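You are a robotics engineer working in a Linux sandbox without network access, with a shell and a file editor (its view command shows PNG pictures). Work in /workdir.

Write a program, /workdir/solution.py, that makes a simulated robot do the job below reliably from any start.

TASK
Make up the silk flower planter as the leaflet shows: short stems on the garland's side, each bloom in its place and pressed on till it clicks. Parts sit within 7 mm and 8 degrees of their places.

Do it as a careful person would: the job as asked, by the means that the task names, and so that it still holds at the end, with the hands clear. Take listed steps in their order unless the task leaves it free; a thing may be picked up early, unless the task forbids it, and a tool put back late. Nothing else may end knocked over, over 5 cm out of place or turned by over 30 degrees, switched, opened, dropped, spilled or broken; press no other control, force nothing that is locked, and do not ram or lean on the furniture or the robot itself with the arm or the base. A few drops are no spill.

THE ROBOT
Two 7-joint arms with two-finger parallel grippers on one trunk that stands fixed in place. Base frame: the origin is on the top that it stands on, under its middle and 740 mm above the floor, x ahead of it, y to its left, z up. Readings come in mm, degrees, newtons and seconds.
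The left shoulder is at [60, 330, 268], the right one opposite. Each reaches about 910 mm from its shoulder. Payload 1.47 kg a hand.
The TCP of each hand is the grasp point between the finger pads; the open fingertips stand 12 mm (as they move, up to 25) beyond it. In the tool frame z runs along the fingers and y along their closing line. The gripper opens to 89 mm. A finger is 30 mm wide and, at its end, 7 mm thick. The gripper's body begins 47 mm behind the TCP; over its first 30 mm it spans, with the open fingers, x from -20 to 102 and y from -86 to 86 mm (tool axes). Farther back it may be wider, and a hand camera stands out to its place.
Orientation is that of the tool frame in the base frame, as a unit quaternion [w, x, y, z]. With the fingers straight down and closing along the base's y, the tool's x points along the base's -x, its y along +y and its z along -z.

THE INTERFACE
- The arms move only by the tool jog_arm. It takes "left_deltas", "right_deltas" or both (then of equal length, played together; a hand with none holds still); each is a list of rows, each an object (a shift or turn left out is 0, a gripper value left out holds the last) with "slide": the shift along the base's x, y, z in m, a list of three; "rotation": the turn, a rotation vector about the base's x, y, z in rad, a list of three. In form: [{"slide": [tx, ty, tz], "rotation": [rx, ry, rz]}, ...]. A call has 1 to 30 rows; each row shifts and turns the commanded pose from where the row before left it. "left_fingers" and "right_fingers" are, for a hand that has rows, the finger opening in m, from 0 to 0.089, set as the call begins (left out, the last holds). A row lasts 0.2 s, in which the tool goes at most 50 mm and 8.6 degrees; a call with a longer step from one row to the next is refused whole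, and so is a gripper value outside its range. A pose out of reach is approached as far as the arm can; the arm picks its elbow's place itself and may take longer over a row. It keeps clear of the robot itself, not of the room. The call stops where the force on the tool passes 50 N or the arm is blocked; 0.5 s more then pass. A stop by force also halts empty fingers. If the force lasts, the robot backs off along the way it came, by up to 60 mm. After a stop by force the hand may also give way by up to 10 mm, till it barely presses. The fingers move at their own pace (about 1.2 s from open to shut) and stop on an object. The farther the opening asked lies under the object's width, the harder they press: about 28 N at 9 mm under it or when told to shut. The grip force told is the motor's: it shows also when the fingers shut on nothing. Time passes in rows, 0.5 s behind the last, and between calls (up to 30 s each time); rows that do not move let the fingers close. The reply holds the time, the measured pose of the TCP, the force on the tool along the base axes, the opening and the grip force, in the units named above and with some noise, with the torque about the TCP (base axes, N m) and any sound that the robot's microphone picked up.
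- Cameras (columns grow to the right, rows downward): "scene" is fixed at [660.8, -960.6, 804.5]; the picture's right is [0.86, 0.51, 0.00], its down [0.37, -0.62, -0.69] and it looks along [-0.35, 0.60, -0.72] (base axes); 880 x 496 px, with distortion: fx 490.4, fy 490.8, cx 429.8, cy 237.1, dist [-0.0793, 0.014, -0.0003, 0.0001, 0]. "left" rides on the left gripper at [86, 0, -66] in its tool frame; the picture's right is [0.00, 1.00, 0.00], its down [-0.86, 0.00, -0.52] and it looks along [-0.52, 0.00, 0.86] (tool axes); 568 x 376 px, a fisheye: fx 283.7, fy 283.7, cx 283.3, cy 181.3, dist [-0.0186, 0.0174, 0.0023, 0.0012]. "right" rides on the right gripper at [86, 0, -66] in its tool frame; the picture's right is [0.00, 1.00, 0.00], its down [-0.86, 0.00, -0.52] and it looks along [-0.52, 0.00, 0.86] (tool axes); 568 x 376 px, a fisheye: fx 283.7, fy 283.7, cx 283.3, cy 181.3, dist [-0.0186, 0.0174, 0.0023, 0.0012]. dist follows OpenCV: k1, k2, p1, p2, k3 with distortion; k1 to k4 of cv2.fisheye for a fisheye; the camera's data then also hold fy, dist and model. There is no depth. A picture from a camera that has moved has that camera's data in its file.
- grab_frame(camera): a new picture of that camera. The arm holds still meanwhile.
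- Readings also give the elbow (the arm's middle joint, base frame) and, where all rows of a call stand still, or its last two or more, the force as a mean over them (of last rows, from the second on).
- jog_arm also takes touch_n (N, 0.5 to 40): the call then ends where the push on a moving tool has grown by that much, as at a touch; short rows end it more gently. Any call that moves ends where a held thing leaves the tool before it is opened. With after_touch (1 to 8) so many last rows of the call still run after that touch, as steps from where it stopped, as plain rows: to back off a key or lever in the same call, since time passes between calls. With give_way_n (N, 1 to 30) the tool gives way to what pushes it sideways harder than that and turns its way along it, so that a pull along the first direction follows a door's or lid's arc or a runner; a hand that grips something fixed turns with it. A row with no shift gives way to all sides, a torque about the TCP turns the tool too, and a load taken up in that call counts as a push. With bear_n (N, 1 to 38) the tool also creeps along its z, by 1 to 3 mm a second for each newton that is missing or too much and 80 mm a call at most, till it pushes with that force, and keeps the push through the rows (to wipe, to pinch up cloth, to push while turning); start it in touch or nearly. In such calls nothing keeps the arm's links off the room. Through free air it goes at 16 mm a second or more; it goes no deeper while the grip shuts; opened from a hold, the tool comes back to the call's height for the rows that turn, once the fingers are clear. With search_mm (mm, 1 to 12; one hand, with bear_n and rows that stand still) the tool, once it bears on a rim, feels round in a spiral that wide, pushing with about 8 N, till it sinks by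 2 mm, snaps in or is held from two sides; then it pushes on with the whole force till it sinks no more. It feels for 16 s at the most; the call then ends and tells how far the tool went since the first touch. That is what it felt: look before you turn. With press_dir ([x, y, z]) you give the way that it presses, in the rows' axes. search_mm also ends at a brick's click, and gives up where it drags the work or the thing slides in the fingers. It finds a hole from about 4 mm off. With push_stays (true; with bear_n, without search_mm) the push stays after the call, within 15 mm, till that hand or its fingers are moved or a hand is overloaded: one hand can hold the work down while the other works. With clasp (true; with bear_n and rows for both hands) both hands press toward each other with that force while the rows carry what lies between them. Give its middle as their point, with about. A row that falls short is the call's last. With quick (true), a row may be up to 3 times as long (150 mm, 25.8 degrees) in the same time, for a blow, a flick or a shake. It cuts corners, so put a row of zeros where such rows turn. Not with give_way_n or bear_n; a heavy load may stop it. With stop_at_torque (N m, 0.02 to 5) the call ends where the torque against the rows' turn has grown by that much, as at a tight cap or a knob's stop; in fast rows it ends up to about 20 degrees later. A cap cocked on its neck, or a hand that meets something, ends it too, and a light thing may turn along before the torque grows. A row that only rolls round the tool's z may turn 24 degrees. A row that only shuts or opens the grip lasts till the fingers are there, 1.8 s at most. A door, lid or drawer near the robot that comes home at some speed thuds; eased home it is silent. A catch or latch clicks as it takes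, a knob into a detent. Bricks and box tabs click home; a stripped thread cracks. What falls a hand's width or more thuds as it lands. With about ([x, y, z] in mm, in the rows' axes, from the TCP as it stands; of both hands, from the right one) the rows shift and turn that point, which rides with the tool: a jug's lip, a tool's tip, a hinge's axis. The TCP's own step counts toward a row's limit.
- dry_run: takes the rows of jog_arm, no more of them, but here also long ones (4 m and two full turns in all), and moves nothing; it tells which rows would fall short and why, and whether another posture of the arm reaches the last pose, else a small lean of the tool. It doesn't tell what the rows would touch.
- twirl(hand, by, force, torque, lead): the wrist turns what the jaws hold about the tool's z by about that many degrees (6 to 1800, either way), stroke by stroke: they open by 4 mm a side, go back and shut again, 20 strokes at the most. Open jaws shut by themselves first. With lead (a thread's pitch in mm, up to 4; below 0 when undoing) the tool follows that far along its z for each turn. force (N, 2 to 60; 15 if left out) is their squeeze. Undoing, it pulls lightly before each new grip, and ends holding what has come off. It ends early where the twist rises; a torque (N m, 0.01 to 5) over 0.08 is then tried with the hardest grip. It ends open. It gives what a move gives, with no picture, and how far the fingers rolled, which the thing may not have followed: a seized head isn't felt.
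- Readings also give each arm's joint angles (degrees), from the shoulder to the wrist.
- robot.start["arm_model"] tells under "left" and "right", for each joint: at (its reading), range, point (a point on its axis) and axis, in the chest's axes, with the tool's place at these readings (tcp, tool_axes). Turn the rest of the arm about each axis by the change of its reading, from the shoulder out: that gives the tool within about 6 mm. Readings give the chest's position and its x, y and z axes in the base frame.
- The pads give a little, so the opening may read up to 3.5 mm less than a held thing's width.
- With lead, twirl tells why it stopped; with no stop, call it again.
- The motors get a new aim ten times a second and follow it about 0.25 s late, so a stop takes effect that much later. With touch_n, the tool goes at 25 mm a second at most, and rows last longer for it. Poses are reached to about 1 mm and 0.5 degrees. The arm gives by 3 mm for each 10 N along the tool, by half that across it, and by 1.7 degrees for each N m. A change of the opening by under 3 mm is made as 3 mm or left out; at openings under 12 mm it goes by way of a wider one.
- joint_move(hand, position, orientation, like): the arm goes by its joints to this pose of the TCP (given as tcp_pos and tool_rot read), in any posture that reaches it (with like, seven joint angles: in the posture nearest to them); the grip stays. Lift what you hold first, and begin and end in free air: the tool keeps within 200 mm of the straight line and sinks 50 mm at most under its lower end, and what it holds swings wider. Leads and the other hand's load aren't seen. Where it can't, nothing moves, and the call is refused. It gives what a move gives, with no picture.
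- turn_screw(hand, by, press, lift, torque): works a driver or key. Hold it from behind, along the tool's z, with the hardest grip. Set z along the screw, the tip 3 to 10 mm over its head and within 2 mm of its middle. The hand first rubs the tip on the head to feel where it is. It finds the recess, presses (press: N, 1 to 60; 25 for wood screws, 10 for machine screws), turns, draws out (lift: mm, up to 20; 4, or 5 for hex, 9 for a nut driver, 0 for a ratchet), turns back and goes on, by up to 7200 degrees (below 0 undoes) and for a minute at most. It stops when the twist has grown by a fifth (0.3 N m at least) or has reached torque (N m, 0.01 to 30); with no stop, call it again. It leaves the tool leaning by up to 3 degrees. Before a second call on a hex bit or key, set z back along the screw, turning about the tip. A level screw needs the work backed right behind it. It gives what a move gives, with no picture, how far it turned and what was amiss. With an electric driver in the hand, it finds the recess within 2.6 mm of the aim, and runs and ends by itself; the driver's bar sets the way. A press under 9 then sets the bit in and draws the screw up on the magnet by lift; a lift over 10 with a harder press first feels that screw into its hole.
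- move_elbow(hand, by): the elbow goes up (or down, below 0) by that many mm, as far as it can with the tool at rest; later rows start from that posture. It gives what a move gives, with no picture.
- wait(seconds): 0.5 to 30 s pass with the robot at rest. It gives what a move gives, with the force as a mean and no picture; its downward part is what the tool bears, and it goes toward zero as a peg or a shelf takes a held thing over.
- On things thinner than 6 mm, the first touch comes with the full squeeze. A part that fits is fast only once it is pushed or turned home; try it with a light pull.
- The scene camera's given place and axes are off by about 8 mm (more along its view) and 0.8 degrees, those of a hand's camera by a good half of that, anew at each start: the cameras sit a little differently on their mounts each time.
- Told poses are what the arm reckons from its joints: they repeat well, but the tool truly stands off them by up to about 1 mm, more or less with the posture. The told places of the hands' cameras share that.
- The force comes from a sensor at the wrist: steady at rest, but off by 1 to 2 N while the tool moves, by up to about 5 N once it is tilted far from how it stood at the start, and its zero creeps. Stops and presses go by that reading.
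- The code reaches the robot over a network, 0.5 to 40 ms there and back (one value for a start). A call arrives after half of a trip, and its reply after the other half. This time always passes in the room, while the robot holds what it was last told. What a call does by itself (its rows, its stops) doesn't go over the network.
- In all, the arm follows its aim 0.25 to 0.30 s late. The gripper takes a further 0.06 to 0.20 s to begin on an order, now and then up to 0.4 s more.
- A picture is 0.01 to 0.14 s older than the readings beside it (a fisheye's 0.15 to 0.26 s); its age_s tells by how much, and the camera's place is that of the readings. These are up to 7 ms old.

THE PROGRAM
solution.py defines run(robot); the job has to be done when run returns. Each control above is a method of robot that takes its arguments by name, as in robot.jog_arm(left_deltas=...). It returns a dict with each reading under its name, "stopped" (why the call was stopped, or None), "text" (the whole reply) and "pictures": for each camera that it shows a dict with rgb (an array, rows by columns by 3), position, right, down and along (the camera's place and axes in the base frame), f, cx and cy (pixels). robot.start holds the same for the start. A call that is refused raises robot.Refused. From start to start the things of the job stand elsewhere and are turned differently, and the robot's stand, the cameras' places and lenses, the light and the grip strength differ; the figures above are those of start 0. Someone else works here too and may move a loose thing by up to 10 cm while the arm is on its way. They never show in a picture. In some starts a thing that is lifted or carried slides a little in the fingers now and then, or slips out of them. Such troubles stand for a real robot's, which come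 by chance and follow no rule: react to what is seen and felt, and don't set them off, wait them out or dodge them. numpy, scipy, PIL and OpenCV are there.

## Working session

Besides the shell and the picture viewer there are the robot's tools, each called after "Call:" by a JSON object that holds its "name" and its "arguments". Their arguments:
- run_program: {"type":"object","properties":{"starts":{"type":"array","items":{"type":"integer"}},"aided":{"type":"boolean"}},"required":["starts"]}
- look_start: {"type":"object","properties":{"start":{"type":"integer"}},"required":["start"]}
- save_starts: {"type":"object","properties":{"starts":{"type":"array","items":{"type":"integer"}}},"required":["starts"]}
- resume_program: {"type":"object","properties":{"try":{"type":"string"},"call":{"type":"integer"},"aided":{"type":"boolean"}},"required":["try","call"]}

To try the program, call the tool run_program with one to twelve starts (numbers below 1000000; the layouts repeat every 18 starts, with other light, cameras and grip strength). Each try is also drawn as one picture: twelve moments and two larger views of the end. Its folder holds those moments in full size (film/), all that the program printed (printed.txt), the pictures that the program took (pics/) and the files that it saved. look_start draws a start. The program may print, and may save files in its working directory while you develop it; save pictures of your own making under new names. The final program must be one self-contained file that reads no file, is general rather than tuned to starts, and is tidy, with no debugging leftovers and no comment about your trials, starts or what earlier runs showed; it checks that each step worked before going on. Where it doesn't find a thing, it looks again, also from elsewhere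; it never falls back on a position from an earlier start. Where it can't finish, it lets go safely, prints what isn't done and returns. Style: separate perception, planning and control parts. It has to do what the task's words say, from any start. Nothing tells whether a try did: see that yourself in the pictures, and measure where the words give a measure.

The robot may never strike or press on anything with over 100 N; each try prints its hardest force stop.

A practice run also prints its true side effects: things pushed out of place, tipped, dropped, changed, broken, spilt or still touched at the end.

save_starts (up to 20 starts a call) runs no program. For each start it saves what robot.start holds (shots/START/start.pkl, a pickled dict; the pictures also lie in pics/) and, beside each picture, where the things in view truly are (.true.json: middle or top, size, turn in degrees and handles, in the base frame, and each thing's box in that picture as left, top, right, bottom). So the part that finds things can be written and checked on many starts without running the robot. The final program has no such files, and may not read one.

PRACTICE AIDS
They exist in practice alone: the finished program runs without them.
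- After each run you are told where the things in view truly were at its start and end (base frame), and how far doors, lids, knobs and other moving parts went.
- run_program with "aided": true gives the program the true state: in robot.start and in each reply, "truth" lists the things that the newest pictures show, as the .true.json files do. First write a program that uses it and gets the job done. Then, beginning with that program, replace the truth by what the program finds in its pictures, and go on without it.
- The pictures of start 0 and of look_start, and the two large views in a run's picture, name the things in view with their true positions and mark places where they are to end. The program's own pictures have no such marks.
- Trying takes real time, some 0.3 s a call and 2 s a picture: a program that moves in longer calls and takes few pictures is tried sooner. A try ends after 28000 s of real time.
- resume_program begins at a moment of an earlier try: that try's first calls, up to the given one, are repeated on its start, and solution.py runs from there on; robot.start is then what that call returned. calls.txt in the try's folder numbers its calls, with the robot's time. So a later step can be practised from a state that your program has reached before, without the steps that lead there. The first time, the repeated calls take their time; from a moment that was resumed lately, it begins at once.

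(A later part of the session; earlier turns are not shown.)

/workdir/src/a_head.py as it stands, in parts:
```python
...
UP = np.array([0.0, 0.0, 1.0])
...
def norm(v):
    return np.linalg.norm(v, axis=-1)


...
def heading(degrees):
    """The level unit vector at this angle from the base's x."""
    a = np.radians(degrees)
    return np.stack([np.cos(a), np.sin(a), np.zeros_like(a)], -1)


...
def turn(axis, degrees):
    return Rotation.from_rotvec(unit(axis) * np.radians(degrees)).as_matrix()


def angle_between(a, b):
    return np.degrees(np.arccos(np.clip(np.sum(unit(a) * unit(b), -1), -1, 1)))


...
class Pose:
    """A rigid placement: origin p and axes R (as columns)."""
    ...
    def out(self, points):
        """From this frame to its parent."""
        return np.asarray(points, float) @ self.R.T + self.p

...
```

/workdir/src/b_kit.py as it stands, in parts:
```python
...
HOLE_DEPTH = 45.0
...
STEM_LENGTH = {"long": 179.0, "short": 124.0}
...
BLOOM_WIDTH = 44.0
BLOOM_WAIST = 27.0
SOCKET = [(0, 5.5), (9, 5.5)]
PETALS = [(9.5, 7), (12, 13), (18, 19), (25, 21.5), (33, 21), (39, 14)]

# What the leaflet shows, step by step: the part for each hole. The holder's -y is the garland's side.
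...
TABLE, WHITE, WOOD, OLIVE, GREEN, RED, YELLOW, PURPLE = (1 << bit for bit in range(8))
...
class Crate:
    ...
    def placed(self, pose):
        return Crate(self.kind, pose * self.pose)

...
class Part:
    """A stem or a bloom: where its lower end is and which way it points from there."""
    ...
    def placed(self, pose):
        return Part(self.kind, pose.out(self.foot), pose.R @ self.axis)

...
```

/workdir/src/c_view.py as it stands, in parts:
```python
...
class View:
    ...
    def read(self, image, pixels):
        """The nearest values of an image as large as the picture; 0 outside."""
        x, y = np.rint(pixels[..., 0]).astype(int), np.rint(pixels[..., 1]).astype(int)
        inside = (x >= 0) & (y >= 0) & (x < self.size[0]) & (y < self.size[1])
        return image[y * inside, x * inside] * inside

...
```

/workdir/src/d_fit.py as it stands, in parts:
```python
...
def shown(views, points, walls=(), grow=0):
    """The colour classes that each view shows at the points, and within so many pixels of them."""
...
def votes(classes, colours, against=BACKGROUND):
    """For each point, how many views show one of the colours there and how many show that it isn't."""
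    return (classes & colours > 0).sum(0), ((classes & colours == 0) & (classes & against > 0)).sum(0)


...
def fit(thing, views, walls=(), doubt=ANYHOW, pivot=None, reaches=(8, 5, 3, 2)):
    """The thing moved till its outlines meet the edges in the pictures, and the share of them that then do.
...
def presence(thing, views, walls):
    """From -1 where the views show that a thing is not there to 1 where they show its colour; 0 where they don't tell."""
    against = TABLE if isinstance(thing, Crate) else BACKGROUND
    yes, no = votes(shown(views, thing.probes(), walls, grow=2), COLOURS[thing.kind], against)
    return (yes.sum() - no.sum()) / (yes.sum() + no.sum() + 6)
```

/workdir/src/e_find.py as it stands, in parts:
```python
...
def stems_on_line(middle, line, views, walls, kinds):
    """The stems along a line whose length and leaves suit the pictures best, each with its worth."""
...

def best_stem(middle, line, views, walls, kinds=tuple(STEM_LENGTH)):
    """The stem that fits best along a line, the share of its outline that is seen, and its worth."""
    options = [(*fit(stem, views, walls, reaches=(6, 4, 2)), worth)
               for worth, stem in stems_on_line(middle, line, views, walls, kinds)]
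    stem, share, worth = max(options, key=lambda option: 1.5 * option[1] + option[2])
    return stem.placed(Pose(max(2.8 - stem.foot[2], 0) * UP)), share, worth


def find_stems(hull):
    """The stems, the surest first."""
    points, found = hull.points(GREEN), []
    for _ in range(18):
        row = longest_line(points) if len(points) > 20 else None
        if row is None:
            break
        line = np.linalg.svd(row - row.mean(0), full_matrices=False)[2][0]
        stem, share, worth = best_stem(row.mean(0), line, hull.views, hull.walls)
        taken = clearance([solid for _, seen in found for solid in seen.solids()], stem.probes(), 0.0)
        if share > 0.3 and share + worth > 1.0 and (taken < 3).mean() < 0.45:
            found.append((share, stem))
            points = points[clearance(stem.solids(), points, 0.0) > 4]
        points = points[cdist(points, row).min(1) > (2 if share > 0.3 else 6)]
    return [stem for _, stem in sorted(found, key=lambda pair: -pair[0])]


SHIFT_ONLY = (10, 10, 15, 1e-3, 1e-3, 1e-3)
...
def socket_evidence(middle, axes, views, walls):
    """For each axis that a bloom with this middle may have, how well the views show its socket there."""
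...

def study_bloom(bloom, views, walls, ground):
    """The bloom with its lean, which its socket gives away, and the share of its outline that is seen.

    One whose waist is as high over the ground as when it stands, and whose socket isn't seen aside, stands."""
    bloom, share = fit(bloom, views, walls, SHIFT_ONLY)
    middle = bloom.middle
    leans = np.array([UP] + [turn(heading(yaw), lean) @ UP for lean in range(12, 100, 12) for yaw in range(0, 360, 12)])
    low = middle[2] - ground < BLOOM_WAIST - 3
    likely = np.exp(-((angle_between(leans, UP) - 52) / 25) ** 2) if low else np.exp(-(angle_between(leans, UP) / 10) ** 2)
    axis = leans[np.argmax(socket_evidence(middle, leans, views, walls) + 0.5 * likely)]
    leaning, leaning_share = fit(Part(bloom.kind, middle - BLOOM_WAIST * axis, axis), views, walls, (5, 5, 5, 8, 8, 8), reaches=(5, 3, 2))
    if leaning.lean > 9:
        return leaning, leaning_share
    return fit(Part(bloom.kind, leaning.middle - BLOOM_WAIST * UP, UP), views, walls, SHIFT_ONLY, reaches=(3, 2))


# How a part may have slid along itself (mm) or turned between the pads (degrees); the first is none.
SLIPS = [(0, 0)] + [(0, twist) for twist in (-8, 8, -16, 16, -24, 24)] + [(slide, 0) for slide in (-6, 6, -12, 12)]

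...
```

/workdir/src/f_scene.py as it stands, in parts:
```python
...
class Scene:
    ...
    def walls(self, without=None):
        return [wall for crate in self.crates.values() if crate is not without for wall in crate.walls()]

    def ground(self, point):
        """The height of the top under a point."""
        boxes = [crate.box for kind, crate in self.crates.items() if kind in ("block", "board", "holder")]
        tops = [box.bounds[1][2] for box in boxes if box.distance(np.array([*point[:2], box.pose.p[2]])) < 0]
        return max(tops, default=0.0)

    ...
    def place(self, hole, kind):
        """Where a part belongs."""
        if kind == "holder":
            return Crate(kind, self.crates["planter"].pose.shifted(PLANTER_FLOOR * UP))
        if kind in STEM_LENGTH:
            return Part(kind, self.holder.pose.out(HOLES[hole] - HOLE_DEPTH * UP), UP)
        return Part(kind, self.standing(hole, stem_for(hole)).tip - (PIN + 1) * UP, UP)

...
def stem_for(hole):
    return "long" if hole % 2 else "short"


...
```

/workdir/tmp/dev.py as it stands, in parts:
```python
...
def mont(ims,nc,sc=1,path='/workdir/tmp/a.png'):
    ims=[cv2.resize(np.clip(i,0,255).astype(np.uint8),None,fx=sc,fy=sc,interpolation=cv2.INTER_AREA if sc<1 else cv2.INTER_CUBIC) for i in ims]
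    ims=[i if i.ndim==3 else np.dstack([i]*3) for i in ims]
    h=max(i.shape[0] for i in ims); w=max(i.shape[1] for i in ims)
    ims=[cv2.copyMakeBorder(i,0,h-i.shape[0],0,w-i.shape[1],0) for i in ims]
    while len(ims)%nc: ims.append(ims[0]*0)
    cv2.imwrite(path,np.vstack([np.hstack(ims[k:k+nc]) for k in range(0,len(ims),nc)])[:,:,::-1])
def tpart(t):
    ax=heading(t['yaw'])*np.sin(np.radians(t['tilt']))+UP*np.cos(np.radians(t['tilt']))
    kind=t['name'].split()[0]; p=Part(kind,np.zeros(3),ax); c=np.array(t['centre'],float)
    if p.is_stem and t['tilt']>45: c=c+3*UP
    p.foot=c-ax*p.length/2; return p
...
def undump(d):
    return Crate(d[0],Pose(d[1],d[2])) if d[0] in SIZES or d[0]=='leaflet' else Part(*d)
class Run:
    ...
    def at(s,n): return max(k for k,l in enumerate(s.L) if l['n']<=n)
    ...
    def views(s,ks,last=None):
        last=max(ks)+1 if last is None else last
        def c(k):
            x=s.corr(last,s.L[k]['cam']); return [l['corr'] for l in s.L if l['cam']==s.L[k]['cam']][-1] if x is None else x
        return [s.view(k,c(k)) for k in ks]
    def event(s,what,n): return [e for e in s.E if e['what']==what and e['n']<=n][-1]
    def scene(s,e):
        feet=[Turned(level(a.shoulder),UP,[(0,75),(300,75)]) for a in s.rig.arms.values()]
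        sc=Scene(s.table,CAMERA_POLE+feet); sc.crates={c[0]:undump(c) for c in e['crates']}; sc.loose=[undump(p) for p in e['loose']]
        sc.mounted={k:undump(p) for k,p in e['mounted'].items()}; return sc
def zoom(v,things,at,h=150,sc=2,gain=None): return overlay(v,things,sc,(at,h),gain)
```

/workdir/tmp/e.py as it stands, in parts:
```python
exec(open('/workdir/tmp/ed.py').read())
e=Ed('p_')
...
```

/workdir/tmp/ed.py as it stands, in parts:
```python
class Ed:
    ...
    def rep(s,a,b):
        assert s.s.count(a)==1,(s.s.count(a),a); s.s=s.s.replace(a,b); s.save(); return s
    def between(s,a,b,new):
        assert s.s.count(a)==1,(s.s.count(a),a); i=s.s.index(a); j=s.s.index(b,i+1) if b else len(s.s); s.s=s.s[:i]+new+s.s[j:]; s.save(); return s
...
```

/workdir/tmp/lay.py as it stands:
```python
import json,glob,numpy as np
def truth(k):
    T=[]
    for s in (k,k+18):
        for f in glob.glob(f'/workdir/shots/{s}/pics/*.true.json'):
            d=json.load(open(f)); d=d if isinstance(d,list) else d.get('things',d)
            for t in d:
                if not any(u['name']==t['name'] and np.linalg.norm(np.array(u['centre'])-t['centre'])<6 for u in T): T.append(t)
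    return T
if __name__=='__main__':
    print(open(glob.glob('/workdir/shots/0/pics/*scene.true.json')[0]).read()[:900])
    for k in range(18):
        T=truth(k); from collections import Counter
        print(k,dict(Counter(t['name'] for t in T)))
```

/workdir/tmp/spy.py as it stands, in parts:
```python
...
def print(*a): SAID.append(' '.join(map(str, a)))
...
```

```bash
cd /workdir && cat tmp/dev.py tmp/ed.py tmp/seg.sh tmp/p2.py; ls runs | tail -30; du -sh runs; df -h . | tail -1
```

```text
import sys,pickle,glob,time,os
SRC=sorted(glob.glob('/workdir/src/*.py'))
for f in SRC: exec(compile(open(f).read(),f,'exec'))
np.set_printoptions(suppress=True,precision=2,linewidth=200)
class Fake:
    def __init__(s,model,state): s.start=dict(state,arm_model=model)
    def wait(s,seconds): return s.state
    def grab_frame(s,camera): return {'pictures':{camera:s.pic}}
def load(path):
    D=pickle.load(open(path if path.endswith('.pkl') else path+'/data.pkl','rb')); fk=Fake(D['model'],D['log'][0]['state']); rig=Rig(fk); V=[]
    for l in D['log']:
        fk.state=l['state']; fk.pic=dict(l['pic']); fk.pic['rgb']=cv2.imdecode(l['pic']['rgb'],1)
        v=rig.photo(l['cam']); v.tag=l['tag']; v.cam=l['cam']; v.tool=rig.pose(l['cam']) if l['cam'] in HANDS else None; V.append(v)
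    return rig,V,D['truth']
def mont(ims,nc,sc=1,path='/workdir/tmp/a.png'):
    ims=[cv2.resize(np.clip(i,0,255).astype(np.uint8),None,fx=sc,fy=sc,interpolation=cv2.INTER_AREA if sc<1 else cv2.INTER_CUBIC) for i in ims]
    ims=[i if i.ndim==3 else np.dstack([i]*3) for i in ims]
    h=max(i.shape[0] for i in ims); w=max(i.shape[1] for i in ims)
    ims=[cv2.copyMakeBorder(i,0,h-i.shape[0],0,w-i.shape[1],0) for i in ims]
    while len(ims)%nc: ims.append(ims[0]*0)
    cv2.imwrite(path,np.vstack([np.hstack(ims[k:k+nc]) for k in range(0,len(ims),nc)])[:,:,::-1])
def tpart(t):
    ax=heading(t['yaw'])*np.sin(np.radians(t['tilt']))+UP*np.cos(np.radians(t['tilt']))
    kind=t['name'].split()[0]; p=Part(kind,np.zeros(3),ax); c=np.array(t['centre'],float)
    if p.is_stem and t['tilt']>45: c=c+3*UP
    p.foot=c-ax*p.length/2; return p
PAL=np.zeros((256,3)); 
for b,c in ((TABLE,(110,150,200)),(WHITE,(255,255,255)),(WOOD,(220,160,90)),(OLIVE,(130,160,40)),(GREEN,(0,130,30)),(RED,(230,0,0)),(YELLOW,(255,240,0)),(PURPLE,(150,0,220))): PAL[b]=c
RUNS=['014_start0','015_start7','015_start5','015_start9','015_start12','015_start13','015_start14']
def calibrated(r):
    rig,V,T=load('/workdir/runs/'+r); table=find_table(V[0]); S=[v for v in V if v.tag=='survey']
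    for v in S: v.renew()
    h=find_crate('holder',S,table,least=0.5); C=[v for v in V if v.tag in('survey','calib')]
    for reach in (18,5):
        for cam in [rig.cameras[k] for k in HANDS if k!=V[1].cam]+[V[1].camera]: h,n=fit_holes(h,[v for v in C if v.camera is cam],[cam],reach)
        for v in V: v.renew()
    return rig,V,T,table,h

def report(found,T,name):
    left=[t for t in T if t['name'].endswith(name)]; seen=[]
    for t in left:
        if all(norm(np.array(t['centre'])-u['centre'])>3 for u in seen): seen.append(t)
    for p in found:
        c=p.at(p.length/2); t=min(seen,key=lambda t:norm(c-tpart(t).at(tpart(t).length/2))) if seen else None
        if t is None or norm(c-t['centre'])>25: print('    EXTRA',p.kind,c,getattr(p,'dbg','')); continue
        q=tpart(t); seen.remove(t); e=c-q.at(q.length/2); a=angle_between(p.axis,q.axis)
        if p.is_stem and t['tilt'] in ((86,69,91,93) if q.kind=='long' else (83,)): a=abs(p.lean-t['tilt'])
        bad=(p.is_stem and (p.kind!=q.kind or a>4)) or norm(e)>7.5
        print('    BAD' if bad else '    ok ',p.kind,q.kind,'tilt',t['tilt'],e.round(1),round(a,1),getattr(p,'dbg',''))
    for t in seen: print('    MISSED',t['name'],t['centre'],t['tilt'])
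def overlay(v,things,sc=2,box=None,gain=None):
    im=v.rgb*(gain or min(2.2,235/np.percentile(v.rgb,98)))
    im=cv2.resize(np.clip(im,0,255).astype(np.uint8),None,fx=sc,fy=sc,interpolation=cv2.INTER_CUBIC)
    for t in things:
        P,N,k=silhouette(v.pose.p,[s.corners() for s,_,_ in t.pieces()],4 if isinstance(t,Crate) else 1.5)
        for x,y in (v.pixels(P)+0.5)*sc-0.5:
            if 0<=x<im.shape[1]-1 and 0<=y<im.shape[0]-1: im[int(y+.5),int(x+.5)]=(255,0,255)
    if box is not None:
        c=((v.pixels(box[0])+.5)*sc).astype(int); h=box[1]; im=cv2.copyMakeBorder(im,2*h,2*h,2*h,2*h,0); c=np.clip(c,-h,[im.shape[1]-3*h,im.shape[0]-3*h])
        im=im[c[1]+h:c[1]+3*h,c[0]+h:c[0]+3*h]
    return im

def undump(d):
    return Crate(d[0],Pose(d[1],d[2])) if d[0] in SIZES or d[0]=='leaflet' else Part(*d)
class Run:
    def __init__(s,name):
        s.D=D=pickle.load(open(glob.glob('/workdir/runs/'+name+'/data.pkl')[0],'rb')); s.L=D['log']; s.E=D['events']
        s.fk=Fake(D['model'],s.L[0]['state']); s.rig=Rig(s.fk); t=D['table']; s.table=Table(Pose(t[0],t[1]),t[2],t[3]); s.cache={}
        for k,l in enumerate(s.L):
            if len(s.rig.cameras[l['cam']].table_tints)<7: s.view(k)
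        s.cache={}
    def at(s,n): return max(k for k,l in enumerate(s.L) if l['n']<=n)
    def corr(s,k,cam):
        return next((l['corr'] for l in s.L[k:] if l['cam']==cam),None)
    def view(s,k,corr=None):
        l=s.L[k]; s.fk.state=l['state']; s.fk.pic=dict(l['pic']); s.fk.pic['rgb']=cv2.imdecode(l['pic']['rgb'],1)
        s.rig.loads=dict.fromkeys(HANDS)
        if l['load']: s.rig.loads[l['cam']]=undump(l['load'])
        s.rig.cameras[l['cam']].correction=l['corr'] if corr is None else corr
        v=s.rig.photo(l['cam']); v.number=k; v.tag=l['tag']; v.cam=l['cam']; v.load=s.rig.loads.get(l['cam']); v.truth=l['truth']; return v
    def views(s,ks,last=None):
        last=max(ks)+1 if last is None else last
        def c(k):
            x=s.corr(last,s.L[k]['cam']); return [l['corr'] for l in s.L if l['cam']==s.L[k]['cam']][-1] if x is None else x
        return [s.view(k,c(k)) for k in ks]
    def event(s,what,n): return [e for e in s.E if e['what']==what and e['n']<=n][-1]
    def scene(s,e):
        feet=[Turned(level(a.shoulder),UP,[(0,75),(300,75)]) for a in s.rig.arms.values()]
        sc=Scene(s.table,CAMERA_POLE+feet); sc.crates={c[0]:undump(c) for c in e['crates']}; sc.loose=[undump(p) for p in e['loose']]
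        sc.mounted={k:undump(p) for k,p in e['mounted'].items()}; return sc
def zoom(v,things,at,h=150,sc=2,gain=None): return overlay(v,things,sc,(at,h),gain)
class Ed:
    def __init__(s,name):
        import glob; s.p=glob.glob('/workdir/src/'+name+'*.py')[0] if '/' not in name else '/workdir/'+name; s.s=open(s.p).read()
    def rep(s,a,b):
        assert s.s.count(a)==1,(s.s.count(a),a); s.s=s.s.replace(a,b); s.save(); return s
    def between(s,a,b,new):
        assert s.s.count(a)==1,(s.s.count(a),a); i=s.s.index(a); j=s.s.index(b,i+1) if b else len(s.s); s.s=s.s[:i]+new+s.s[j:]; s.save(); return s
    def save(s): open(s.p,'w').write(s.s)
#!/bin/bash
awk -F'[][ ]+' -v a=$2 -v b=$3 '$2>=a && $2<=b' runs/$1/log.txt | grep -v " stock \|jog 1 .*\] w [0-9.]* [0-9.]*  $" | sed 's/ s c *[0-9]*\]/]/; s/: the force on the tool.*//; s/^\[ *\([0-9]*\) [^]]*\]/\1/' | cut -c1-${4:-170}
exec(open('/workdir/tmp/dev.py').read()); exec(open('/workdir/tmp/lay.py').read().split("if __name")[0])
SG=int(os.environ.get('SG',1))
def things(T):
    out={}; parts=[]; cols=['red','yellow','white','red','purple','yellow']
    for t in T:
        c=np.array(t['centre'],float); n=t['name']
        if 'leaflet' in n: out['leaflet']=Crate('leaflet',upright(level(c),t['yaw'])*Pose((0,-96,0)))
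        elif n.endswith(' stem'):
            p=tpart(t)
            if t['tilt']>45:
                amb=t['tilt'] in ((86,69,91,93) if p.kind=='long' else (83,69,91)); y=t['yaw']+amb*(145 if t['tilt']==69 else SG*88); tl=np.radians(t['tilt']-0.5)
                p.axis=heading(y)*np.sin(tl)+UP*np.cos(tl); p.foot=c+UP*(1.5 if amb else 4)-p.axis*p.length/2
            parts.append(p)
        elif n=='silk bloom': p=tpart(t); p.kind=cols.pop(); parts.append(p)
        else: k=n.split()[-1]; out[k]=Crate(k,upright(level(c),t['yaw']))
    return out,parts
def setup(k):
    global shown
    st=pickle.load(open(f'/workdir/shots/{k}/start.pkl','rb')); fk=Fake(st['arm_model'],st); fk.state=st; fk.pic=st['pictures']['scene']; fk.Refused=KeyError
    job=Job(fk); rig=job.rig; feet=[Turned(level(a.shoulder),UP,[(0,75),(300,75)]) for a in rig.arms.values()]
    sc=job.scene=Scene(find_table(rig.photo('scene')),CAMERA_POLE+feet); sc.crates,sc.loose=things(truth(k)); job.surveyed=True
    shown=lambda views,points,*a,**k: np.full((1,*points.shape[:-1]),TABLE,np.uint8)
    return job,rig,sc
if __name__=='__main__':
  for k in map(int,sys.argv[1:] or range(18)):
    job,rig,sc=setup(k); out=[]; t0=time.time()
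    for _ in range(22):
        if not sc.open_steps(): break
        step=sc.open_steps()[0]; shoulder=rig.arms[job.nearest_hand()].shoulder
        hole=max(step,key=lambda h:norm(sc.place(h,step[h]).middle-shoulder)); place=sc.place(hole,step[hole])
        try: p=job.planner().next_move(step[hole],place)
        except Trouble as e: out.append(f'FAIL {step[hole]} '+str([x.middle.round() for x in sc.loose if x.kind==step[hole]])); sc.mount(hole,place); sc.remove([x for x in sc.loose if x.kind==step[hole]][0]); continue
        far='' if p.hand==job.nearest_hand() else '*'
        out.append(f"{'' if p.mounting else 'STAGE-'}{p.thing.kind[0]}{far}{p.cost:.0f}"+(f"({p.hold.cost:.0f},{p.pick.cost:.0f},{p.put.cost:.0f})" if p.cost>110 else ''))
        sc.remove(p.thing)
        if p.mounting and hole is not None: sc.mount(hole,place)
        else: sc.add(p.place)
    print(k,' '.join(out),f'{time.time()-t0:.0f}s',flush=True)
015_start14
015_start5
015_start7
015_start9
016_start0
016_start1
016_start5
018_start0
018_start1
018_start3
018_start9
019_start0
020_start10
020_start13
020_start2
020_start4
020_start6
020_start9
021_start18
021_start19
021_start21
021_start23
021_start25
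021_start26
021_start29
021_start30
021_start32
021_start33
021_start34
021_start35
1.8G	runs
/dev/vda        252G  3.3G   78G   5% /
```

```bash
cd /workdir && cp -r src src_bak4 && tmp/seg.sh 021_start18 0 140 200 | head -60; grep -n "TROUBLE" runs/021_start*/log.txt | sed 's/runs.021_//; s/log.txt:[0-9]*://' | cut -c1-190
```

```text
50 calib right [3.76, 1.44, -1.77, -0.1, 0.07, -0.1] True
86 calib left [1.27, -1.11, 1.2, -0.01, 0.19, -0.16] True
125 dev 70 [  1. -63.   9. 116. -34. 108. -46.] [70.9, -55.5, 3.0, 108.5, -54.7, 148.1, -6.5]
start18/[197  324s c 59] TROUBLE no free place is found to look from ['advance', 'refine_camera', 'calibrate', 'inspect']
start18/[319  504s c 95] TROUBLE no free place is found to look from ['advance', 'refine_camera', 'calibrate', 'inspect']
start18/[443  703s c132] TROUBLE no free place is found to look from ['advance', 'refine_camera', 'calibrate', 'inspect']
start18/[563  887s c169] TROUBLE no free place is found to look from ['advance', 'refine_camera', 'calibrate', 'inspect']
start18/[690 1085s c206] TROUBLE no free place is found to look from ['advance', 'refine_camera', 'calibrate', 'inspect']
start18/[821 1298s c241] TROUBLE no free place is found to look from ['advance', 'refine_camera', 'calibrate', 'inspect']
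start18/[946 1495s c278] TROUBLE no free place is found to look from ['advance', 'refine_camera', 'calibrate', 'inspect']
start18/[1066 1688s c319] TROUBLE no free place is found to look from ['advance', 'refine_camera', 'calibrate', 'inspect']
start19/[134  218s c 23] TROUBLE the right arm was stopped: stopped in row 3 (right hand): the held thing left the tool; the commanded pose is now the measured one ['pick', 'withdraw', 'glid
start19/[243  399s c 62] TROUBLE the long stem can't be brought to its place as it is held ['run', 'run', 'advance', 'plant_stem', 'bring']
start19/[440  722s c103] TROUBLE the short stem can't be brought to its place as it is held ['run', 'run', 'advance', 'plant_stem', 'bring']
start21/[360  572s c 51] TROUBLE the left arm was stopped: stopped in row 4 (left hand): the held thing left the tool; the commanded pose is now the measured one ['pick', 'withdraw', 'glide'
start21/[455  710s c 67] TROUBLE the short stem does not stand at the bottom of hole 4 ['run', 'advance', 'plant_stem', 'check_stem']
start23/[403  627s c 69] TROUBLE the white bloom is no longer where it was seen ['run', 'advance', 'pick', 'confirm']
start23/[496  755s c 84] TROUBLE the white bloom does not click ['run', 'run', 'advance', 'press_bloom', 'press']
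start23/[555  848s c 91] TROUBLE the white bloom is not made out from close by ['advance', 'pick', 'restudy']
start23/[638  962s c102] TROUBLE the white bloom does not click ['run', 'run', 'advance', 'press_bloom', 'press']
start23/[748 1129s c121] TROUBLE the white bloom does not click ['run', 'run', 'advance', 'press_bloom', 'press']
start23/[865 1299s c141] TROUBLE the white bloom does not click ['run', 'run', 'advance', 'press_bloom', 'press']
start23/[957 1430s c153] TROUBLE the white bloom does not click ['run', 'run', 'advance', 'press_bloom', 'press']
start23/[1049 1560s c166] TROUBLE the white bloom does not click ['run', 'run', 'advance', 'press_bloom', 'press']
start25/[ 91  125s c 13] TROUBLE the left hand came to a stop 15 mm from its aim ['advance', 'seat_holder', 'enter_planter', 'glide']
start25/[315  462s c 47] TROUBLE the short stem is no longer where it was seen ['run', 'advance', 'pick', 'confirm']
start25/[514  767s c 84] TROUBLE the short stem does not stand at the bottom of hole 4 ['run', 'advance', 'plant_stem', 'check_stem']
start25/[636  954s c231] TROUBLE no way is found to bring the short stem to its place ['run', 'run', 'advance', 'next_move']
start25/[760 1176s c287] TROUBLE not found: short ['_run_code', '<module>', 'run', 'run', 'survey']
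start25/[893 1399s c399] TROUBLE no way is found to bring the short stem to its place ['run', 'run', 'advance', 'next_move']
start25/[1023 1643s c462] TROUBLE not found: short ['_run_code', '<module>', 'run', 'run', 'survey']
start25/[1125 1820s c482] TROUBLE the left arm was stopped on its way: stopped (left hand): the held thing left the tool; the commanded pose is now the measured one ['inspect', 'travel', '<g
start30/[459  690s c 65] TROUBLE the white bloom does not click ['run', 'run', 'advance', 'press_bloom', 'press']
start30/[682  991s c 97] TROUBLE the yellow bloom is no longer where it was seen ['run', 'advance', 'pick', 'confirm']
start30/[780 1125s c106] TROUBLE the yellow bloom does not click ['run', 'run', 'advance', 'press_bloom', 'press']
start30/[882 1265s c123] TROUBLE the yellow bloom does not click ['run', 'run', 'advance', 'press_bloom', 'press']
start30/[936 1346s c188] TROUBLE no way is found to bring the yellow bloom to its place ['run', 'run', 'advance', 'next_move']
start30/[1002 1476s c201] TROUBLE the yellow bloom can't be brought to its place as it is held ['run', 'run', 'advance', 'press_bloom', 'bring']
start30/[1100 1614s c219] TROUBLE the yellow bloom does not click ['run', 'run', 'advance', 'press_bloom', 'press']
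start30/[1175 1732s c236] TROUBLE the stem in hole 4 is not where it was seen ['run', 'advance', 'press_bloom', 'restudy_stem']
start32/[176  265s c 27] TROUBLE the red bloom is no longer where it was seen ['run', 'advance', 'pick', 'confirm']
start32/[335  515s c 73] TROUBLE the long stem does not go in ['run', 'advance', 'plant_stem', 'probe']
start32/[657 1011s c132] TROUBLE no way is found to bring the red bloom to its place ['run', 'run', 'advance', 'next_move']
start32/[736 1113s c143] TROUBLE the red bloom does not click ['run', 'run', 'advance', 'press_bloom', 'press']
start32/[824 1233s c155] TROUBLE the red bloom does not click ['run', 'run', 'advance', 'press_bloom', 'press']
start32/[835 1246s c155] TROUBLE the right arm was stopped on its way: stopped (right hand): the held thing left the tool; the commanded pose is now the measured one ['sweep', 'travel', '<ge
start32/[916 1355s c165] TROUBLE the red bloom does not click ['run', 'run', 'advance', 'press_bloom', 'press']
start32/[1010 1483s c173] TROUBLE the red bloom does not click ['run', 'run', 'advance', 'press_bloom', 'press']
start33/[149  230s c 26] TROUBLE the long stem does not stand at the bottom of hole 1 ['run', 'advance', 'plant_stem', 'check_stem']
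start33/[396  606s c 67] TROUBLE the short stem does not stand at the bottom of hole 4 ['run', 'advance', 'plant_stem', 'check_stem']
start34/[130  196s c 18] TROUBLE the left arm was stopped: stopped in row 1 (left hand): the held thing left the tool; the commanded pose is now the measured one ['pick', 'withdraw', 'glide'
start34/[341  503s c 47] TROUBLE the short stem does not stand at the bottom of hole 0 ['run', 'advance', 'plant_stem', 'check_stem']
start34/[386  566s c 61] TROUBLE the right arm finds no free way ['run', 'run', 'survey', 'sweep', 'travel']
start34/[439  668s c229] TROUBLE the fingers came to a stop 26 mm short of the short stem ['advance', 'pick', 'grip']
start34/[505  763s c239] TROUBLE the left hand came to a stop 64 mm from its aim ['run', 'advance', 'plant_stem', 'bring', 'glide']
start34/[528  793s c240] TROUBLE the left arm was stopped on its way: stopped (left hand): the held thing left the tool; the commanded pose is now the measured one ['sweep', 'travel', '<gene
start35/[222  345s c 33] TROUBLE the short stem is no longer where it was seen ['run', 'advance', 'pick', 'confirm']
start35/[665  982s c 82] TROUBLE the right hand came to a stop 16 mm from its aim ['inspect', 'travel', '<genexpr>', '_swing', 'glide']
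```

```bash
cd /workdir && cat > tmp/e1.py <<'EOF'
exec(open('/workdir/tmp/ed.py').read())
e=Ed('e_')
e.between('def best_stem(','def find_stems(','''def best_stem(middle, line, views, walls, kinds=tuple(STEM_LENGTH)):
    """The stem that fits best along a line, the share of its outline that is seen, and its worth.

    A fit that leaves the line gives a better line, along which the ends are sought again."""
    for _ in range(3):
        options = [(*fit(stem, views, walls, reaches=(6, 4, 2)), worth)
                   for worth, stem in stems_on_line(middle, line, views, walls, kinds)]
        stem, share, worth = max(options, key=lambda option: 1.5 * option[1] + option[2])
        if share < 0.15 or norm(np.cross([stem.foot - middle, stem.tip - middle], line)).max() < 2:
            break
        middle, line = stem.middle, stem.axis
    return stem.placed(Pose(max(2.8 - stem.foot[2], 0) * UP)), share, worth


def stem_at(place, views, walls):
    """The stem that stands at this place, at the bottom of its hole and the right way up; None if none is seen there."""
    pivot, doubt = Pose(place.at(HOLE_DEPTH)), (2, 2, 3, 1.2, 1.2, 1e-3)
    stem, share = fit(place, views, walls, doubt, pivot, reaches=(6, 4, 2))
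    _, reversed_share = fit(Part(place.kind, place.tip, -place.axis), views, walls, doubt, pivot, reaches=(6, 4, 2))
    yes, no = votes(shown(views, stem.at(stem.length + np.arange(6.0, 14.0)), walls, grow=1), GREEN)
    stem.dbg = (round(share,2), round(reversed_share,2), int(yes.sum()), int(no.sum()), round(presence(stem, views, walls),2), round(norm(stem.tip-place.tip),1))
    return stem


''')
e.between('def study_bloom(','# How a part may have slid','''def study_bloom(bloom, views, walls, ground):
    """The bloom with its lean, which its socket and its height give away, and the share of its outline that is seen."""
    def fitted(axis, doubt):
        return fit(Part(bloom.kind, bloom.middle - BLOOM_WAIST * axis, axis), views, walls, doubt, reaches=(5, 3, 2))

    bloom, _ = fit(bloom, views, walls, SHIFT_ONLY)
    axes = np.array([UP, -UP] + [turn(heading(yaw), lean) @ UP for lean in range(12, 170, 12) for yaw in range(0, 360, 12)])
    height = min(bloom.middle[2] - ground, BLOOM_WAIST)
    likely = sum(np.exp(-((angle_between(axes, UP) - lean) / 18) ** 2 - ((height - waist) / 6) ** 2) for lean, waist in BLOOM_RESTS.items())
    axis = axes[np.argmax(socket_evidence(bloom.middle, axes, views, walls) + 0.5 * likely)]
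    bloom, share = fitted(axis, (5, 5, 5, 8, 8, 8))
    plumb, plumb_share = fitted(UP * np.sign(bloom.axis[2]), SHIFT_ONLY)
    if angle_between(plumb.axis, bloom.axis) < (22 if plumb_share > share - 0.04 else 9):
        return plumb, plumb_share
    return bloom, share


''')
Ed('b_').rep('''BLOOM_WAIST = 27.0
''','''BLOOM_WAIST = 27.0
UPRIGHT, ON_ITS_SIDE, UPSIDE_DOWN = 0, 52, 180
BLOOM_RESTS = {UPRIGHT: BLOOM_WAIST, ON_ITS_SIDE: 20.5, UPSIDE_DOWN: 13.0}  # the waist's height, by lean
''')
EOF
python3 tmp/e1.py
cat > tmp/t10.py <<'EOF'
exec(open('/workdir/tmp/dev.py').read())
names=sys.argv[1:]
for nm in names:
    R=Run(nm)
    for e in R.E:
        if e['what']!='restudy' or e['thing'][0]=='holder': continue
        sc=R.scene(e); th=undump(e['thing']); V=R.views(e['views']); T=V[-1].truth or V[0].truth
        t0=time.time()
        if th.is_stem: s,share,w=best_stem(th.middle,th.axis,V,sc.walls(),[th.kind])
        else: s,share=study_bloom(th,V,sc.walls(),sc.ground(th.middle))
        ts=[t for v in V for t in (v.truth or []) if t['name'].endswith('stem' if th.is_stem else 'bloom')]
        c=s.at(s.length/2); q=min((tpart(t) for t in ts),key=lambda q:norm(q.at(q.length/2)-c))
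        err=c-q.at(q.length/2); a=abs(s.lean-q.lean)
        flag=share<0.55 or norm(err)>(7 if th.is_stem else 3) or a>3 or q.lean>10 and not th.is_stem
        if flag: print(nm,e['n'],th.kind,'share %.2f'%share,'err',err,'lean %.0f/%.0f'%(s.lean,q.lean),'ang %.0f'%angle_between(s.axis,q.axis),'flip' if s.axis@th.axis<0 else '','%.1fs'%(time.time()-t0),flush=True)
EOF
(python3 tmp/t10.py 021_start{18,19,21,23,25,26} 020_start{2,4,6} > tmp/o1.txt 2>&1 &  python3 tmp/t10.py 021_start{29,30,32,33,34,35} 020_start{9,10,13} > tmp/o2.txt 2>&1; wait); cat tmp/o1.txt tmp/o2.txt
```

```text
021_start19 295 long share 0.87 err [ 0.17  0.73 -7.42] lean 86/86 ang 172  0.2s
021_start19 533 short share 0.55 err [-3.96  2.58  0.08] lean 0/0 ang 0  0.1s
021_start19 693 yellow share 0.58 err [-2.91  8.16 -1.43] lean 47/0 ang 47  0.0s
021_start23 452 white share 0.91 err [ 0.44  0.23 -0.2 ] lean 180/180 ang 0 flip 0.0s
Traceback (most recent call last):
  File "/workdir/tmp/t10.py", line 12, in <module>
    c=s.at(s.length/2); q=min((tpart(t) for t in ts),key=lambda q:norm(q.at(q.length/2)-c))
                          ~~~^^^^^^^^^^^^^^^^^^^^^^^^^^^^^^^^^^^^^^^^^^^^^^^^^^^^^^^^^^^^^^
ValueError: min() iterable argument is empty
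021_start29 280 short share 0.67 err [-3.51  2.76 -1.24] lean 3/0 ang 3  0.1s
021_start30 733 yellow share 0.87 err [0.53 0.08 0.17] lean 180/180 ang 0 flip 0.0s
021_start30 838 yellow share 0.89 err [ 0.26 -0.59 -0.1 ] lean 180/180 ang 0 flip 0.0s
Traceback (most recent call last):
  File "/workdir/tmp/t10.py", line 12, in <module>
    c=s.at(s.length/2); q=min((tpart(t) for t in ts),key=lambda q:norm(q.at(q.length/2)-c))
                          ~~~^^^^^^^^^^^^^^^^^^^^^^^^^^^^^^^^^^^^^^^^^^^^^^^^^^^^^^^^^^^^^^
ValueError: min() iterable argument is empty
```

```bash
cd /workdir && python3 - <<'EOF'
s=open('tmp/t10.py').read()
s=s.replace("        c=s.at(","        if not ts: print(nm,e['n'],th.kind,'no truth share %.2f lean %.0f'%(share,s.lean)); continue\n        c=s.at(")
open('tmp/t10.py','w').write(s)
EOF
(python3 tmp/t10.py 021_start{23,25,26} 020_start{2,4,6} > tmp/o1.txt 2>&1 &  python3 tmp/t10.py 021_start{30,32,33,34,35} 020_start{9,10,13} > tmp/o2.txt 2>&1; wait); cat tmp/o1.txt tmp/o2.txt; tmp/seg.sh 021_start19 660 740
```

```text
021_start23 452 white share 0.91 err [ 0.44  0.23 -0.2 ] lean 180/180 ang 0 flip 0.0s
021_start23 555 white no truth share 0.15 lean 109
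021_start23 600 white no truth share 0.90 lean 180
021_start23 693 white share 0.90 err [ 0.38 -0.05 -1.17] lean 180/180 ang 0 flip 0.0s
021_start23 706 white share 0.92 err [ 0.16 -0.92 -0.39] lean 180/180 ang 0 flip 0.0s
021_start23 827 white share 0.88 err [ 0.12  0.25 -0.64] lean 180/180 ang 0 flip 0.0s
021_start23 918 white share 0.90 err [ 0.52 -0.15 -1.24] lean 180/180 ang 0 flip 0.0s
021_start23 1009 white no truth share 0.85 lean 180
021_start25 1069 short share 0.46 err [-2.43  3.1  -2.85] lean 162/162 ang 26  0.1s
021_start26 419 white share 0.88 err [-0.4  -0.41 -1.13] lean 47/51 ang 96  0.0s
021_start30 733 yellow share 0.87 err [0.53 0.08 0.17] lean 180/180 ang 0 flip 0.0s
021_start30 838 yellow share 0.89 err [ 0.26 -0.59 -0.1 ] lean 180/180 ang 0 flip 0.0s
021_start30 984 yellow no truth share 0.90 lean 180
021_start30 1060 yellow share 0.89 err [-0.14 -0.33 -0.52] lean 180/180 ang 0 flip 0.0s
021_start30 1157 yellow no truth share 0.88 lean 180
021_start32 703 red share 0.88 err [ 0.13 -0.96 -0.18] lean 180/180 ang 0 flip 0.0s
021_start32 789 red share 0.88 err [ 1.   -0.25 -0.8 ] lean 180/180 ang 0 flip 0.0s
021_start32 881 red no truth share 0.88 lean 180
021_start32 970 red share 0.88 err [ 0.54  0.53 -1.03] lean 180/180 ang 0 flip 0.0s
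021_start33 442 short share 0.52 err [-1.78  4.54 -0.33] lean 2/1 ang 1  0.1s
021_start34 121 long share 0.88 err [ 0.06  0.54 -7.02] lean 86/86 ang 172  0.1s
021_start34 176 long share 0.86 err [ 0.29  0.3  -7.02] lean 86/86 ang 172  0.0s
021_start34 432 short share 0.34 err [-14.81   1.67  -2.05] lean 168/1 ang 168  0.1s
021_start34 654 short share 0.80 err [-0.59 -0.06 -7.89] lean 83/83 ang 166  0.0s
021_start34 693 red share 0.67 err [ 1.12 -1.09  0.7 ] lean 0/15 ang 15  0.0s
021_start35 618 purple share 0.39 err [ 2.23 -0.1  -0.86] lean 46/55 ang 56  0.0s
021_start35 722 yellow share 0.74 err [-1.54 -1.21 -2.99] lean 0/0 ang 0  0.0s
667 load dfoot [-0.3 -0.  -0.4] dang 0.6 | err mid [-0.5 -1.1  0.3] foot [ 1.3 -6.8  0.3] tip [-2.4  4.6  0.3] lean 8.7/9
667 stem 1 err mid [ 1.1  3.9 -0.6] foot [ 1.2  3.7 -0.6] tip [ 1.1  4.  -0.6] lean 0.1/0
671 load dfoot [ 0.2 -0.1  0.1] dang 0.6 | err mid [-1.  -1.1 -0.3] foot [-0.9 -1.4 -0.3] tip [-1.  -0.7 -0.3] lean 0.5/1
671 stem 1 err mid [ 1.   4.  -0.7] foot [ 0.9  3.8 -0.7] tip [ 1.   4.2 -0.7] lean 0.1/0
673    jog 9 [ 298.  -183.6  231.6] F [-0.5  0.3  1.5] w 43.9 27.2  
682    jog 1 [ 298.4 -183.7  228.5] F [ 0.3  0.3 19.1] w 43.9 27.4  ['heard: snap']
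685 PLAN right yellow [ 290.3 -326.6   27.5] -> [ 355.1 -303.9  165.2] mount True cost 12+22+45 open 62
693 restudy yellow moved [-0.8  0.9 -1.7] err mid [-0.5  1.2 -1.2] foot [-0.5  1.2 -1.2] tip [-0.5  1.2 -1.2] lean 0.0/0
698    jog 9 [ 289.4 -341.1   35.5] F [-0.3  0.2  0.8] w 62.4 0.0  
701 picked right yellow [ 289.5 -325.8   25.8] -> [ 355.1 -303.9  165.2] mount True cost 12+18+46 open 62 w 43.6
707 load dfoot [-0.6  0.1 -0.4] dang 0.4 | err mid [ 0.2  1.3 -0.9] foot [-4.   1.2 -0.9] tip [ 4.4  1.4 -0.9] lean 8.7/9
707 stem 4 err mid [-1.5 -3.8 -0.3] foot [-1.4 -3.8 -0.3] tip [-1.6 -3.8 -0.3] lean 0.1/0
711 load dfoot [0.1 0.1 0.3] dang 0.7 | err mid [ 0.8  1.  -1.3] foot [ 0.6  1.1 -1.3] tip [ 1.   1.  -1.3] lean 0.7/0
711 stem 4 err mid [-1.5 -3.5 -0.8] foot [-1.4 -3.6 -0.8] tip [-1.5 -3.3 -0.8] lean 0.1/0
713    jog 9 [ 343.1 -314.2  176.7] F [-0.5  0.2  1.2] w 43.6 27.7  
724    jog 1 [ 343.6 -314.1  174.3] F [-1.   0.3 17.9] w 43.6 27.7  ['heard: snap']
727 PLAN right purple [ 628.  -541.8   26.4] -> [ 295.4 -243.4  166. ] mount True cost 12+16+114 open 62
734 restudy purple moved [-0.6  1.  -0.2] err mid [ 0.3  1.2 -0.9] foot [ 0.3  1.2 -0.9] tip [ 0.3  1.2 -0.9] lean 0.0/0
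739    jog 9 [ 627.3 -556.8   36.3] F [-0.4  0.3  0.7] w 62.4 0.0  
```

```bash
cd /workdir && cat > tmp/q.py <<'EOF'
exec(open('/workdir/tmp/dev.py').read())
ims=[]
for nm,n in (('021_start19',693),('021_start35',618),('021_start26',419),('021_start34',693)):
    R=Run(nm); e=R.event('restudy',n); sc=R.scene(e); th=undump(e['thing']); V=R.views(e['views'])
    s,share=study_bloom(th,V,sc.walls(),sc.ground(th.middle)); print(nm,s.middle,s.axis,share,sc.ground(th.middle), fit(th,V,sc.walls(),SHIFT_ONLY)[1])
    ims+=[zoom(v,[s],s.middle,150,3) for v in V]
mont(ims,4)
EOF
python3 tmp/q.py
```

```text
021_start19 [ 289.2  -323.5    23.35] [ 0.3  -0.67  0.68] 0.5772357723577236 0.0 0.7416666666666667
021_start35 [239.48  15.39  21.  ] [ 0.32 -0.64  0.69] 0.39436619718309857 0.0 0.4057971014492754
021_start26 [ 325.21 -407.3    20.68] [-0.2  -0.7   0.69] 0.8833333333333333 0.0 0.49586776859504134
021_start34 [80.12 79.91 27.7 ] [-0. -0.  1.] 0.6739130434782609 0.0 0.6739130434782609
```

View /workdir/tmp/a.png

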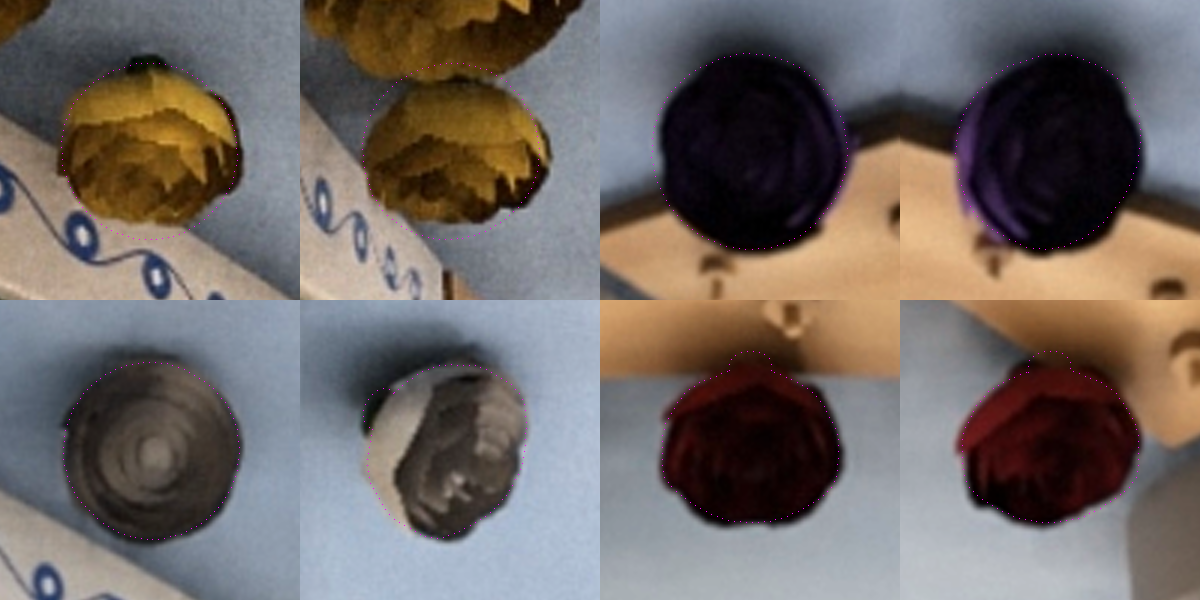

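```bash
cd /workdir && cat > tmp/e1.py <<'EOF'
exec(open('/workdir/tmp/ed.py').read())
e=Ed('e_')
e.between('def study_bloom(','# How a part may have slid','''def study_bloom(bloom, views, walls, ground):
    """The bloom with its lean, which its socket and its height give away, and the share of its outline that is seen."""
    def merit(middle, axes):
        height, leans = min(middle[2] - ground, BLOOM_WAIST), angle_between(axes, UP)
        likely = sum(np.exp(-((leans - lean) / 18) ** 2 - ((height - waist) / 6) ** 2) for lean, waist in BLOOM_RESTS.items())
        return socket_evidence(middle, axes, views, walls) / len(views) + 0.25 * likely

    middle = fit(bloom, views, walls, SHIFT_ONLY)[0].middle
    slanted = np.array([turn(heading(yaw), lean) @ UP for lean in range(12, 170, 12) for yaw in range(0, 360, 12)])
    starts = (UP, SHIFT_ONLY), (-UP, SHIFT_ONLY), (slanted[np.argmax(merit(middle, slanted))], (5, 5, 5, 8, 8, 8))
    fits = [fit(Part(bloom.kind, middle - BLOOM_WAIST * axis, axis), views, walls, doubt, reaches=(5, 3, 2)) for axis, doubt in starts]
    scores = [share + 0.4 * merit(seen.middle, seen.axis[None])[0] for seen, share in fits]
    return fits[np.argmax(scores if 9 < fits[2][0].lean < 165 else scores[:2])]


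''')
EOF
python3 tmp/e1.py; sed -i 's/if e\[.what.\]!=.restudy. or e\[.thing.\]\[0\]==.holder.: continue/if e["what"]!="restudy" or e["thing"][0] not in BLOOMS+tuple(os.environ.get("K","").split()): continue/' tmp/t10.py
(python3 tmp/t10.py 021_start{19,21,23,25,26} 020_start{2,4,6} > tmp/o1.txt 2>&1 &  python3 tmp/t10.py 021_start{29,30,32,33,34,35} 020_start{9,10,13} > tmp/o2.txt 2>&1; wait); cat tmp/o1.txt tmp/o2.txt
cat > tmp/t11.py <<'EOF'
exec(open('/workdir/tmp/dev.py').read())
for nm in sys.argv[1:]:
    R=Run(nm); out=[]
    for e in R.E:
        if e['what']=='check_stem':
            ks=[k for k in range(e['pics'],min(e['pics']+2,len(R.L))) if R.L[k]['tag']=='check_stem' or R.L[k]['tag']=='inspect']
            sc=R.scene(e); V=R.views(ks); s=stem_at(sc.place(e['hole'],stem_for(e['hole'])),V,sc.walls())
            out.append(f"{e['n']}:{s.dbg}")
    print(nm,' '.join(out).replace('np.float64','').replace(', ',',').replace('(','').replace(')',''),flush=True)
EOF
(python3 tmp/t11.py 021_start{19,21,23,25,26} > tmp/o1.txt 2>&1 &  python3 tmp/t11.py 021_start{29,30,32,33,34,35} > tmp/o2.txt 2>&1; wait); cat tmp/o1.txt tmp/o2.txt
```

```text
021_start23 452 white share 0.91 err [ 0.44  0.23 -0.22] lean 180/180 ang 0 flip 0.0s
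021_start23 555 white no truth share 0.17 lean 0
021_start23 600 white no truth share 0.90 lean 180
021_start23 693 white share 0.90 err [ 0.35 -0.03 -1.17] lean 180/180 ang 0 flip 0.0s
021_start23 706 white share 0.92 err [ 0.16 -0.93 -0.4 ] lean 180/180 ang 0 flip 0.0s
021_start23 827 white share 0.88 err [ 0.16  0.25 -0.59] lean 180/180 ang 0 flip 0.0s
021_start23 918 white share 0.90 err [ 0.59 -0.12 -1.2 ] lean 180/180 ang 0 flip 0.1s
021_start23 1009 white no truth share 0.85 lean 180
021_start26 419 white share 0.88 err [-0.4  -0.41 -1.13] lean 47/51 ang 96  0.1s
021_start30 733 yellow share 0.87 err [0.55 0.07 0.17] lean 180/180 ang 0 flip 0.0s
021_start30 838 yellow share 0.89 err [ 0.26 -0.59 -0.1 ] lean 180/180 ang 0 flip 0.0s
021_start30 984 yellow no truth share 0.90 lean 180
021_start30 1060 yellow share 0.89 err [-0.13 -0.32 -0.51] lean 180/180 ang 0 flip 0.0s
021_start30 1157 yellow no truth share 0.88 lean 180
021_start32 703 red share 0.88 err [ 0.09 -1.   -0.12] lean 180/180 ang 0 flip 0.1s
021_start32 789 red share 0.88 err [ 0.99 -0.23 -0.82] lean 180/180 ang 0 flip 0.0s
021_start32 881 red no truth share 0.88 lean 180
021_start32 970 red share 0.88 err [ 0.53  0.5  -1.04] lean 180/180 ang 0 flip 0.1s
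021_start34 693 red share 0.67 err [ 1.13 -1.09  0.72] lean 0/15 ang 15  0.1s
021_start35 618 purple share 0.39 err [ 2.23 -0.1  -0.86] lean 46/55 ang 56  0.0s
021_start35 722 yellow share 0.74 err [-1.62 -1.22 -3.09] lean 0/0 ang 0  0.1s
021_start19 213:0.83,0.61,0,16,0.79,0.4 321:0.82,0.65,0,16,0.79,0.8 364:0.78,0.6,0,8,0.74,1.5 408:0.63,0.45,4,4,0.75,0.8 519:0.75,0.53,7,1,0.75,0.9 558:0.57,0.38,0,16,0.75,0.3
021_start21 149:0.83,0.65,0,13,0.79,3.2 188:0.81,0.62,0,8,0.75,0.8 250:0.82,0.66,0,16,0.79,1.2 294:0.72,0.57,5,11,0.75,0.6 335:0.59,0.4,8,8,0.75,2.3 449:0.7,0.4,0,8,0.75,3.6 523:0.75,0.49,3,5,0.75,1.3
021_start23 145:0.8,0.57,0,16,0.79,1.1 184:0.78,0.51,0,16,0.79,0.6 224:0.81,0.62,0,16,0.79,1.9 268:0.74,0.53,2,6,0.75,3.6 307:0.72,0.5,8,8,0.75,1.1 346:0.74,0.47,6,2,0.75,1.1
021_start25 224:0.75,0.56,0,7,0.78,0.2 260:0.82,0.57,0,11,0.79,3.6 302:0.83,0.63,0,16,0.79,1.1 392:0.62,0.36,4,4,0.75,1.7 430:0.69,0.49,6,10,0.75,0.4 507:0.22,0.18,2,6,0.48,2.7 1101:0.64,0.44,0,8,0.75,1.3
021_start26 145:0.74,0.54,0,8,0.76,0.2 186:0.83,0.64,0,16,0.79,1.0 225:0.83,0.65,0,16,0.79,0.9 266:0.7,0.52,0,10,0.75,0.3 312:0.71,0.48,4,12,0.75,2.6 362:0.59,0.35,2,14,0.75,0.8
021_start29 146:0.81,0.59,0,8,0.78,3.3 184:0.79,0.55,0,8,0.76,3.2 223:0.79,0.57,0,9,0.79,3.7 265:0.63,0.46,2,7,0.75,0.9 306:0.53,0.36,13,3,0.75,1.5 354:0.58,0.38,2,8,0.75,1.0
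021_start30 145:0.84,0.6,0,15,0.79,3.6 185:0.76,0.56,8,8,0.79,0.1 227:0.82,0.58,0,13,0.79,1.0 266:0.69,0.48,8,8,0.75,0.8 307:0.61,0.43,8,8,0.75,0.3 372:0.75,0.56,0,8,0.75,0.8
021_start32 156:0.79,0.59,0,8,0.76,1.6 252:0.8,0.61,0,8,0.75,0.8 434:0.82,0.65,0,16,0.79,1.0 474:0.67,0.5,0,3,0.74,0.9 516:0.7,0.45,4,12,0.75,0.4 565:0.69,0.49,0,16,0.75,1.8
021_start33 143:0.8,0.55,0,7,0.77,1.3 220:0.82,0.67,0,16,0.79,0.5 263:0.73,0.56,0,16,0.79,4.6 308:0.7,0.5,8,8,0.75,2.9 348:0.69,0.54,8,8,0.75,1.1 389:0.73,0.5,8,0,0.75,2.5 467:0.75,0.53,8,0,0.75,1.0
021_start34 201:0.76,0.55,0,8,0.76,3.5 241:0.81,0.61,0,16,0.79,3.5 282:0.79,0.57,0,15,0.79,1.9 334:0.67,0.41,3,9,0.75,3.1 602:0.71,0.46,0,16,0.75,1.9 639:0.61,0.36,4,12,0.75,0.9 679:0.73,0.46,3,5,0.75,0.4
021_start35 143:0.81,0.56,0,8,0.78,1.4 180:0.83,0.5,0,16,0.79,2.5 298:0.79,0.54,0,9,0.79,0.5 338:0.68,0.47,2,14,0.75,1.1 378:0.57,0.48,8,8,0.75,1.5 421:0.69,0.43,1,7,0.75,0.3
```

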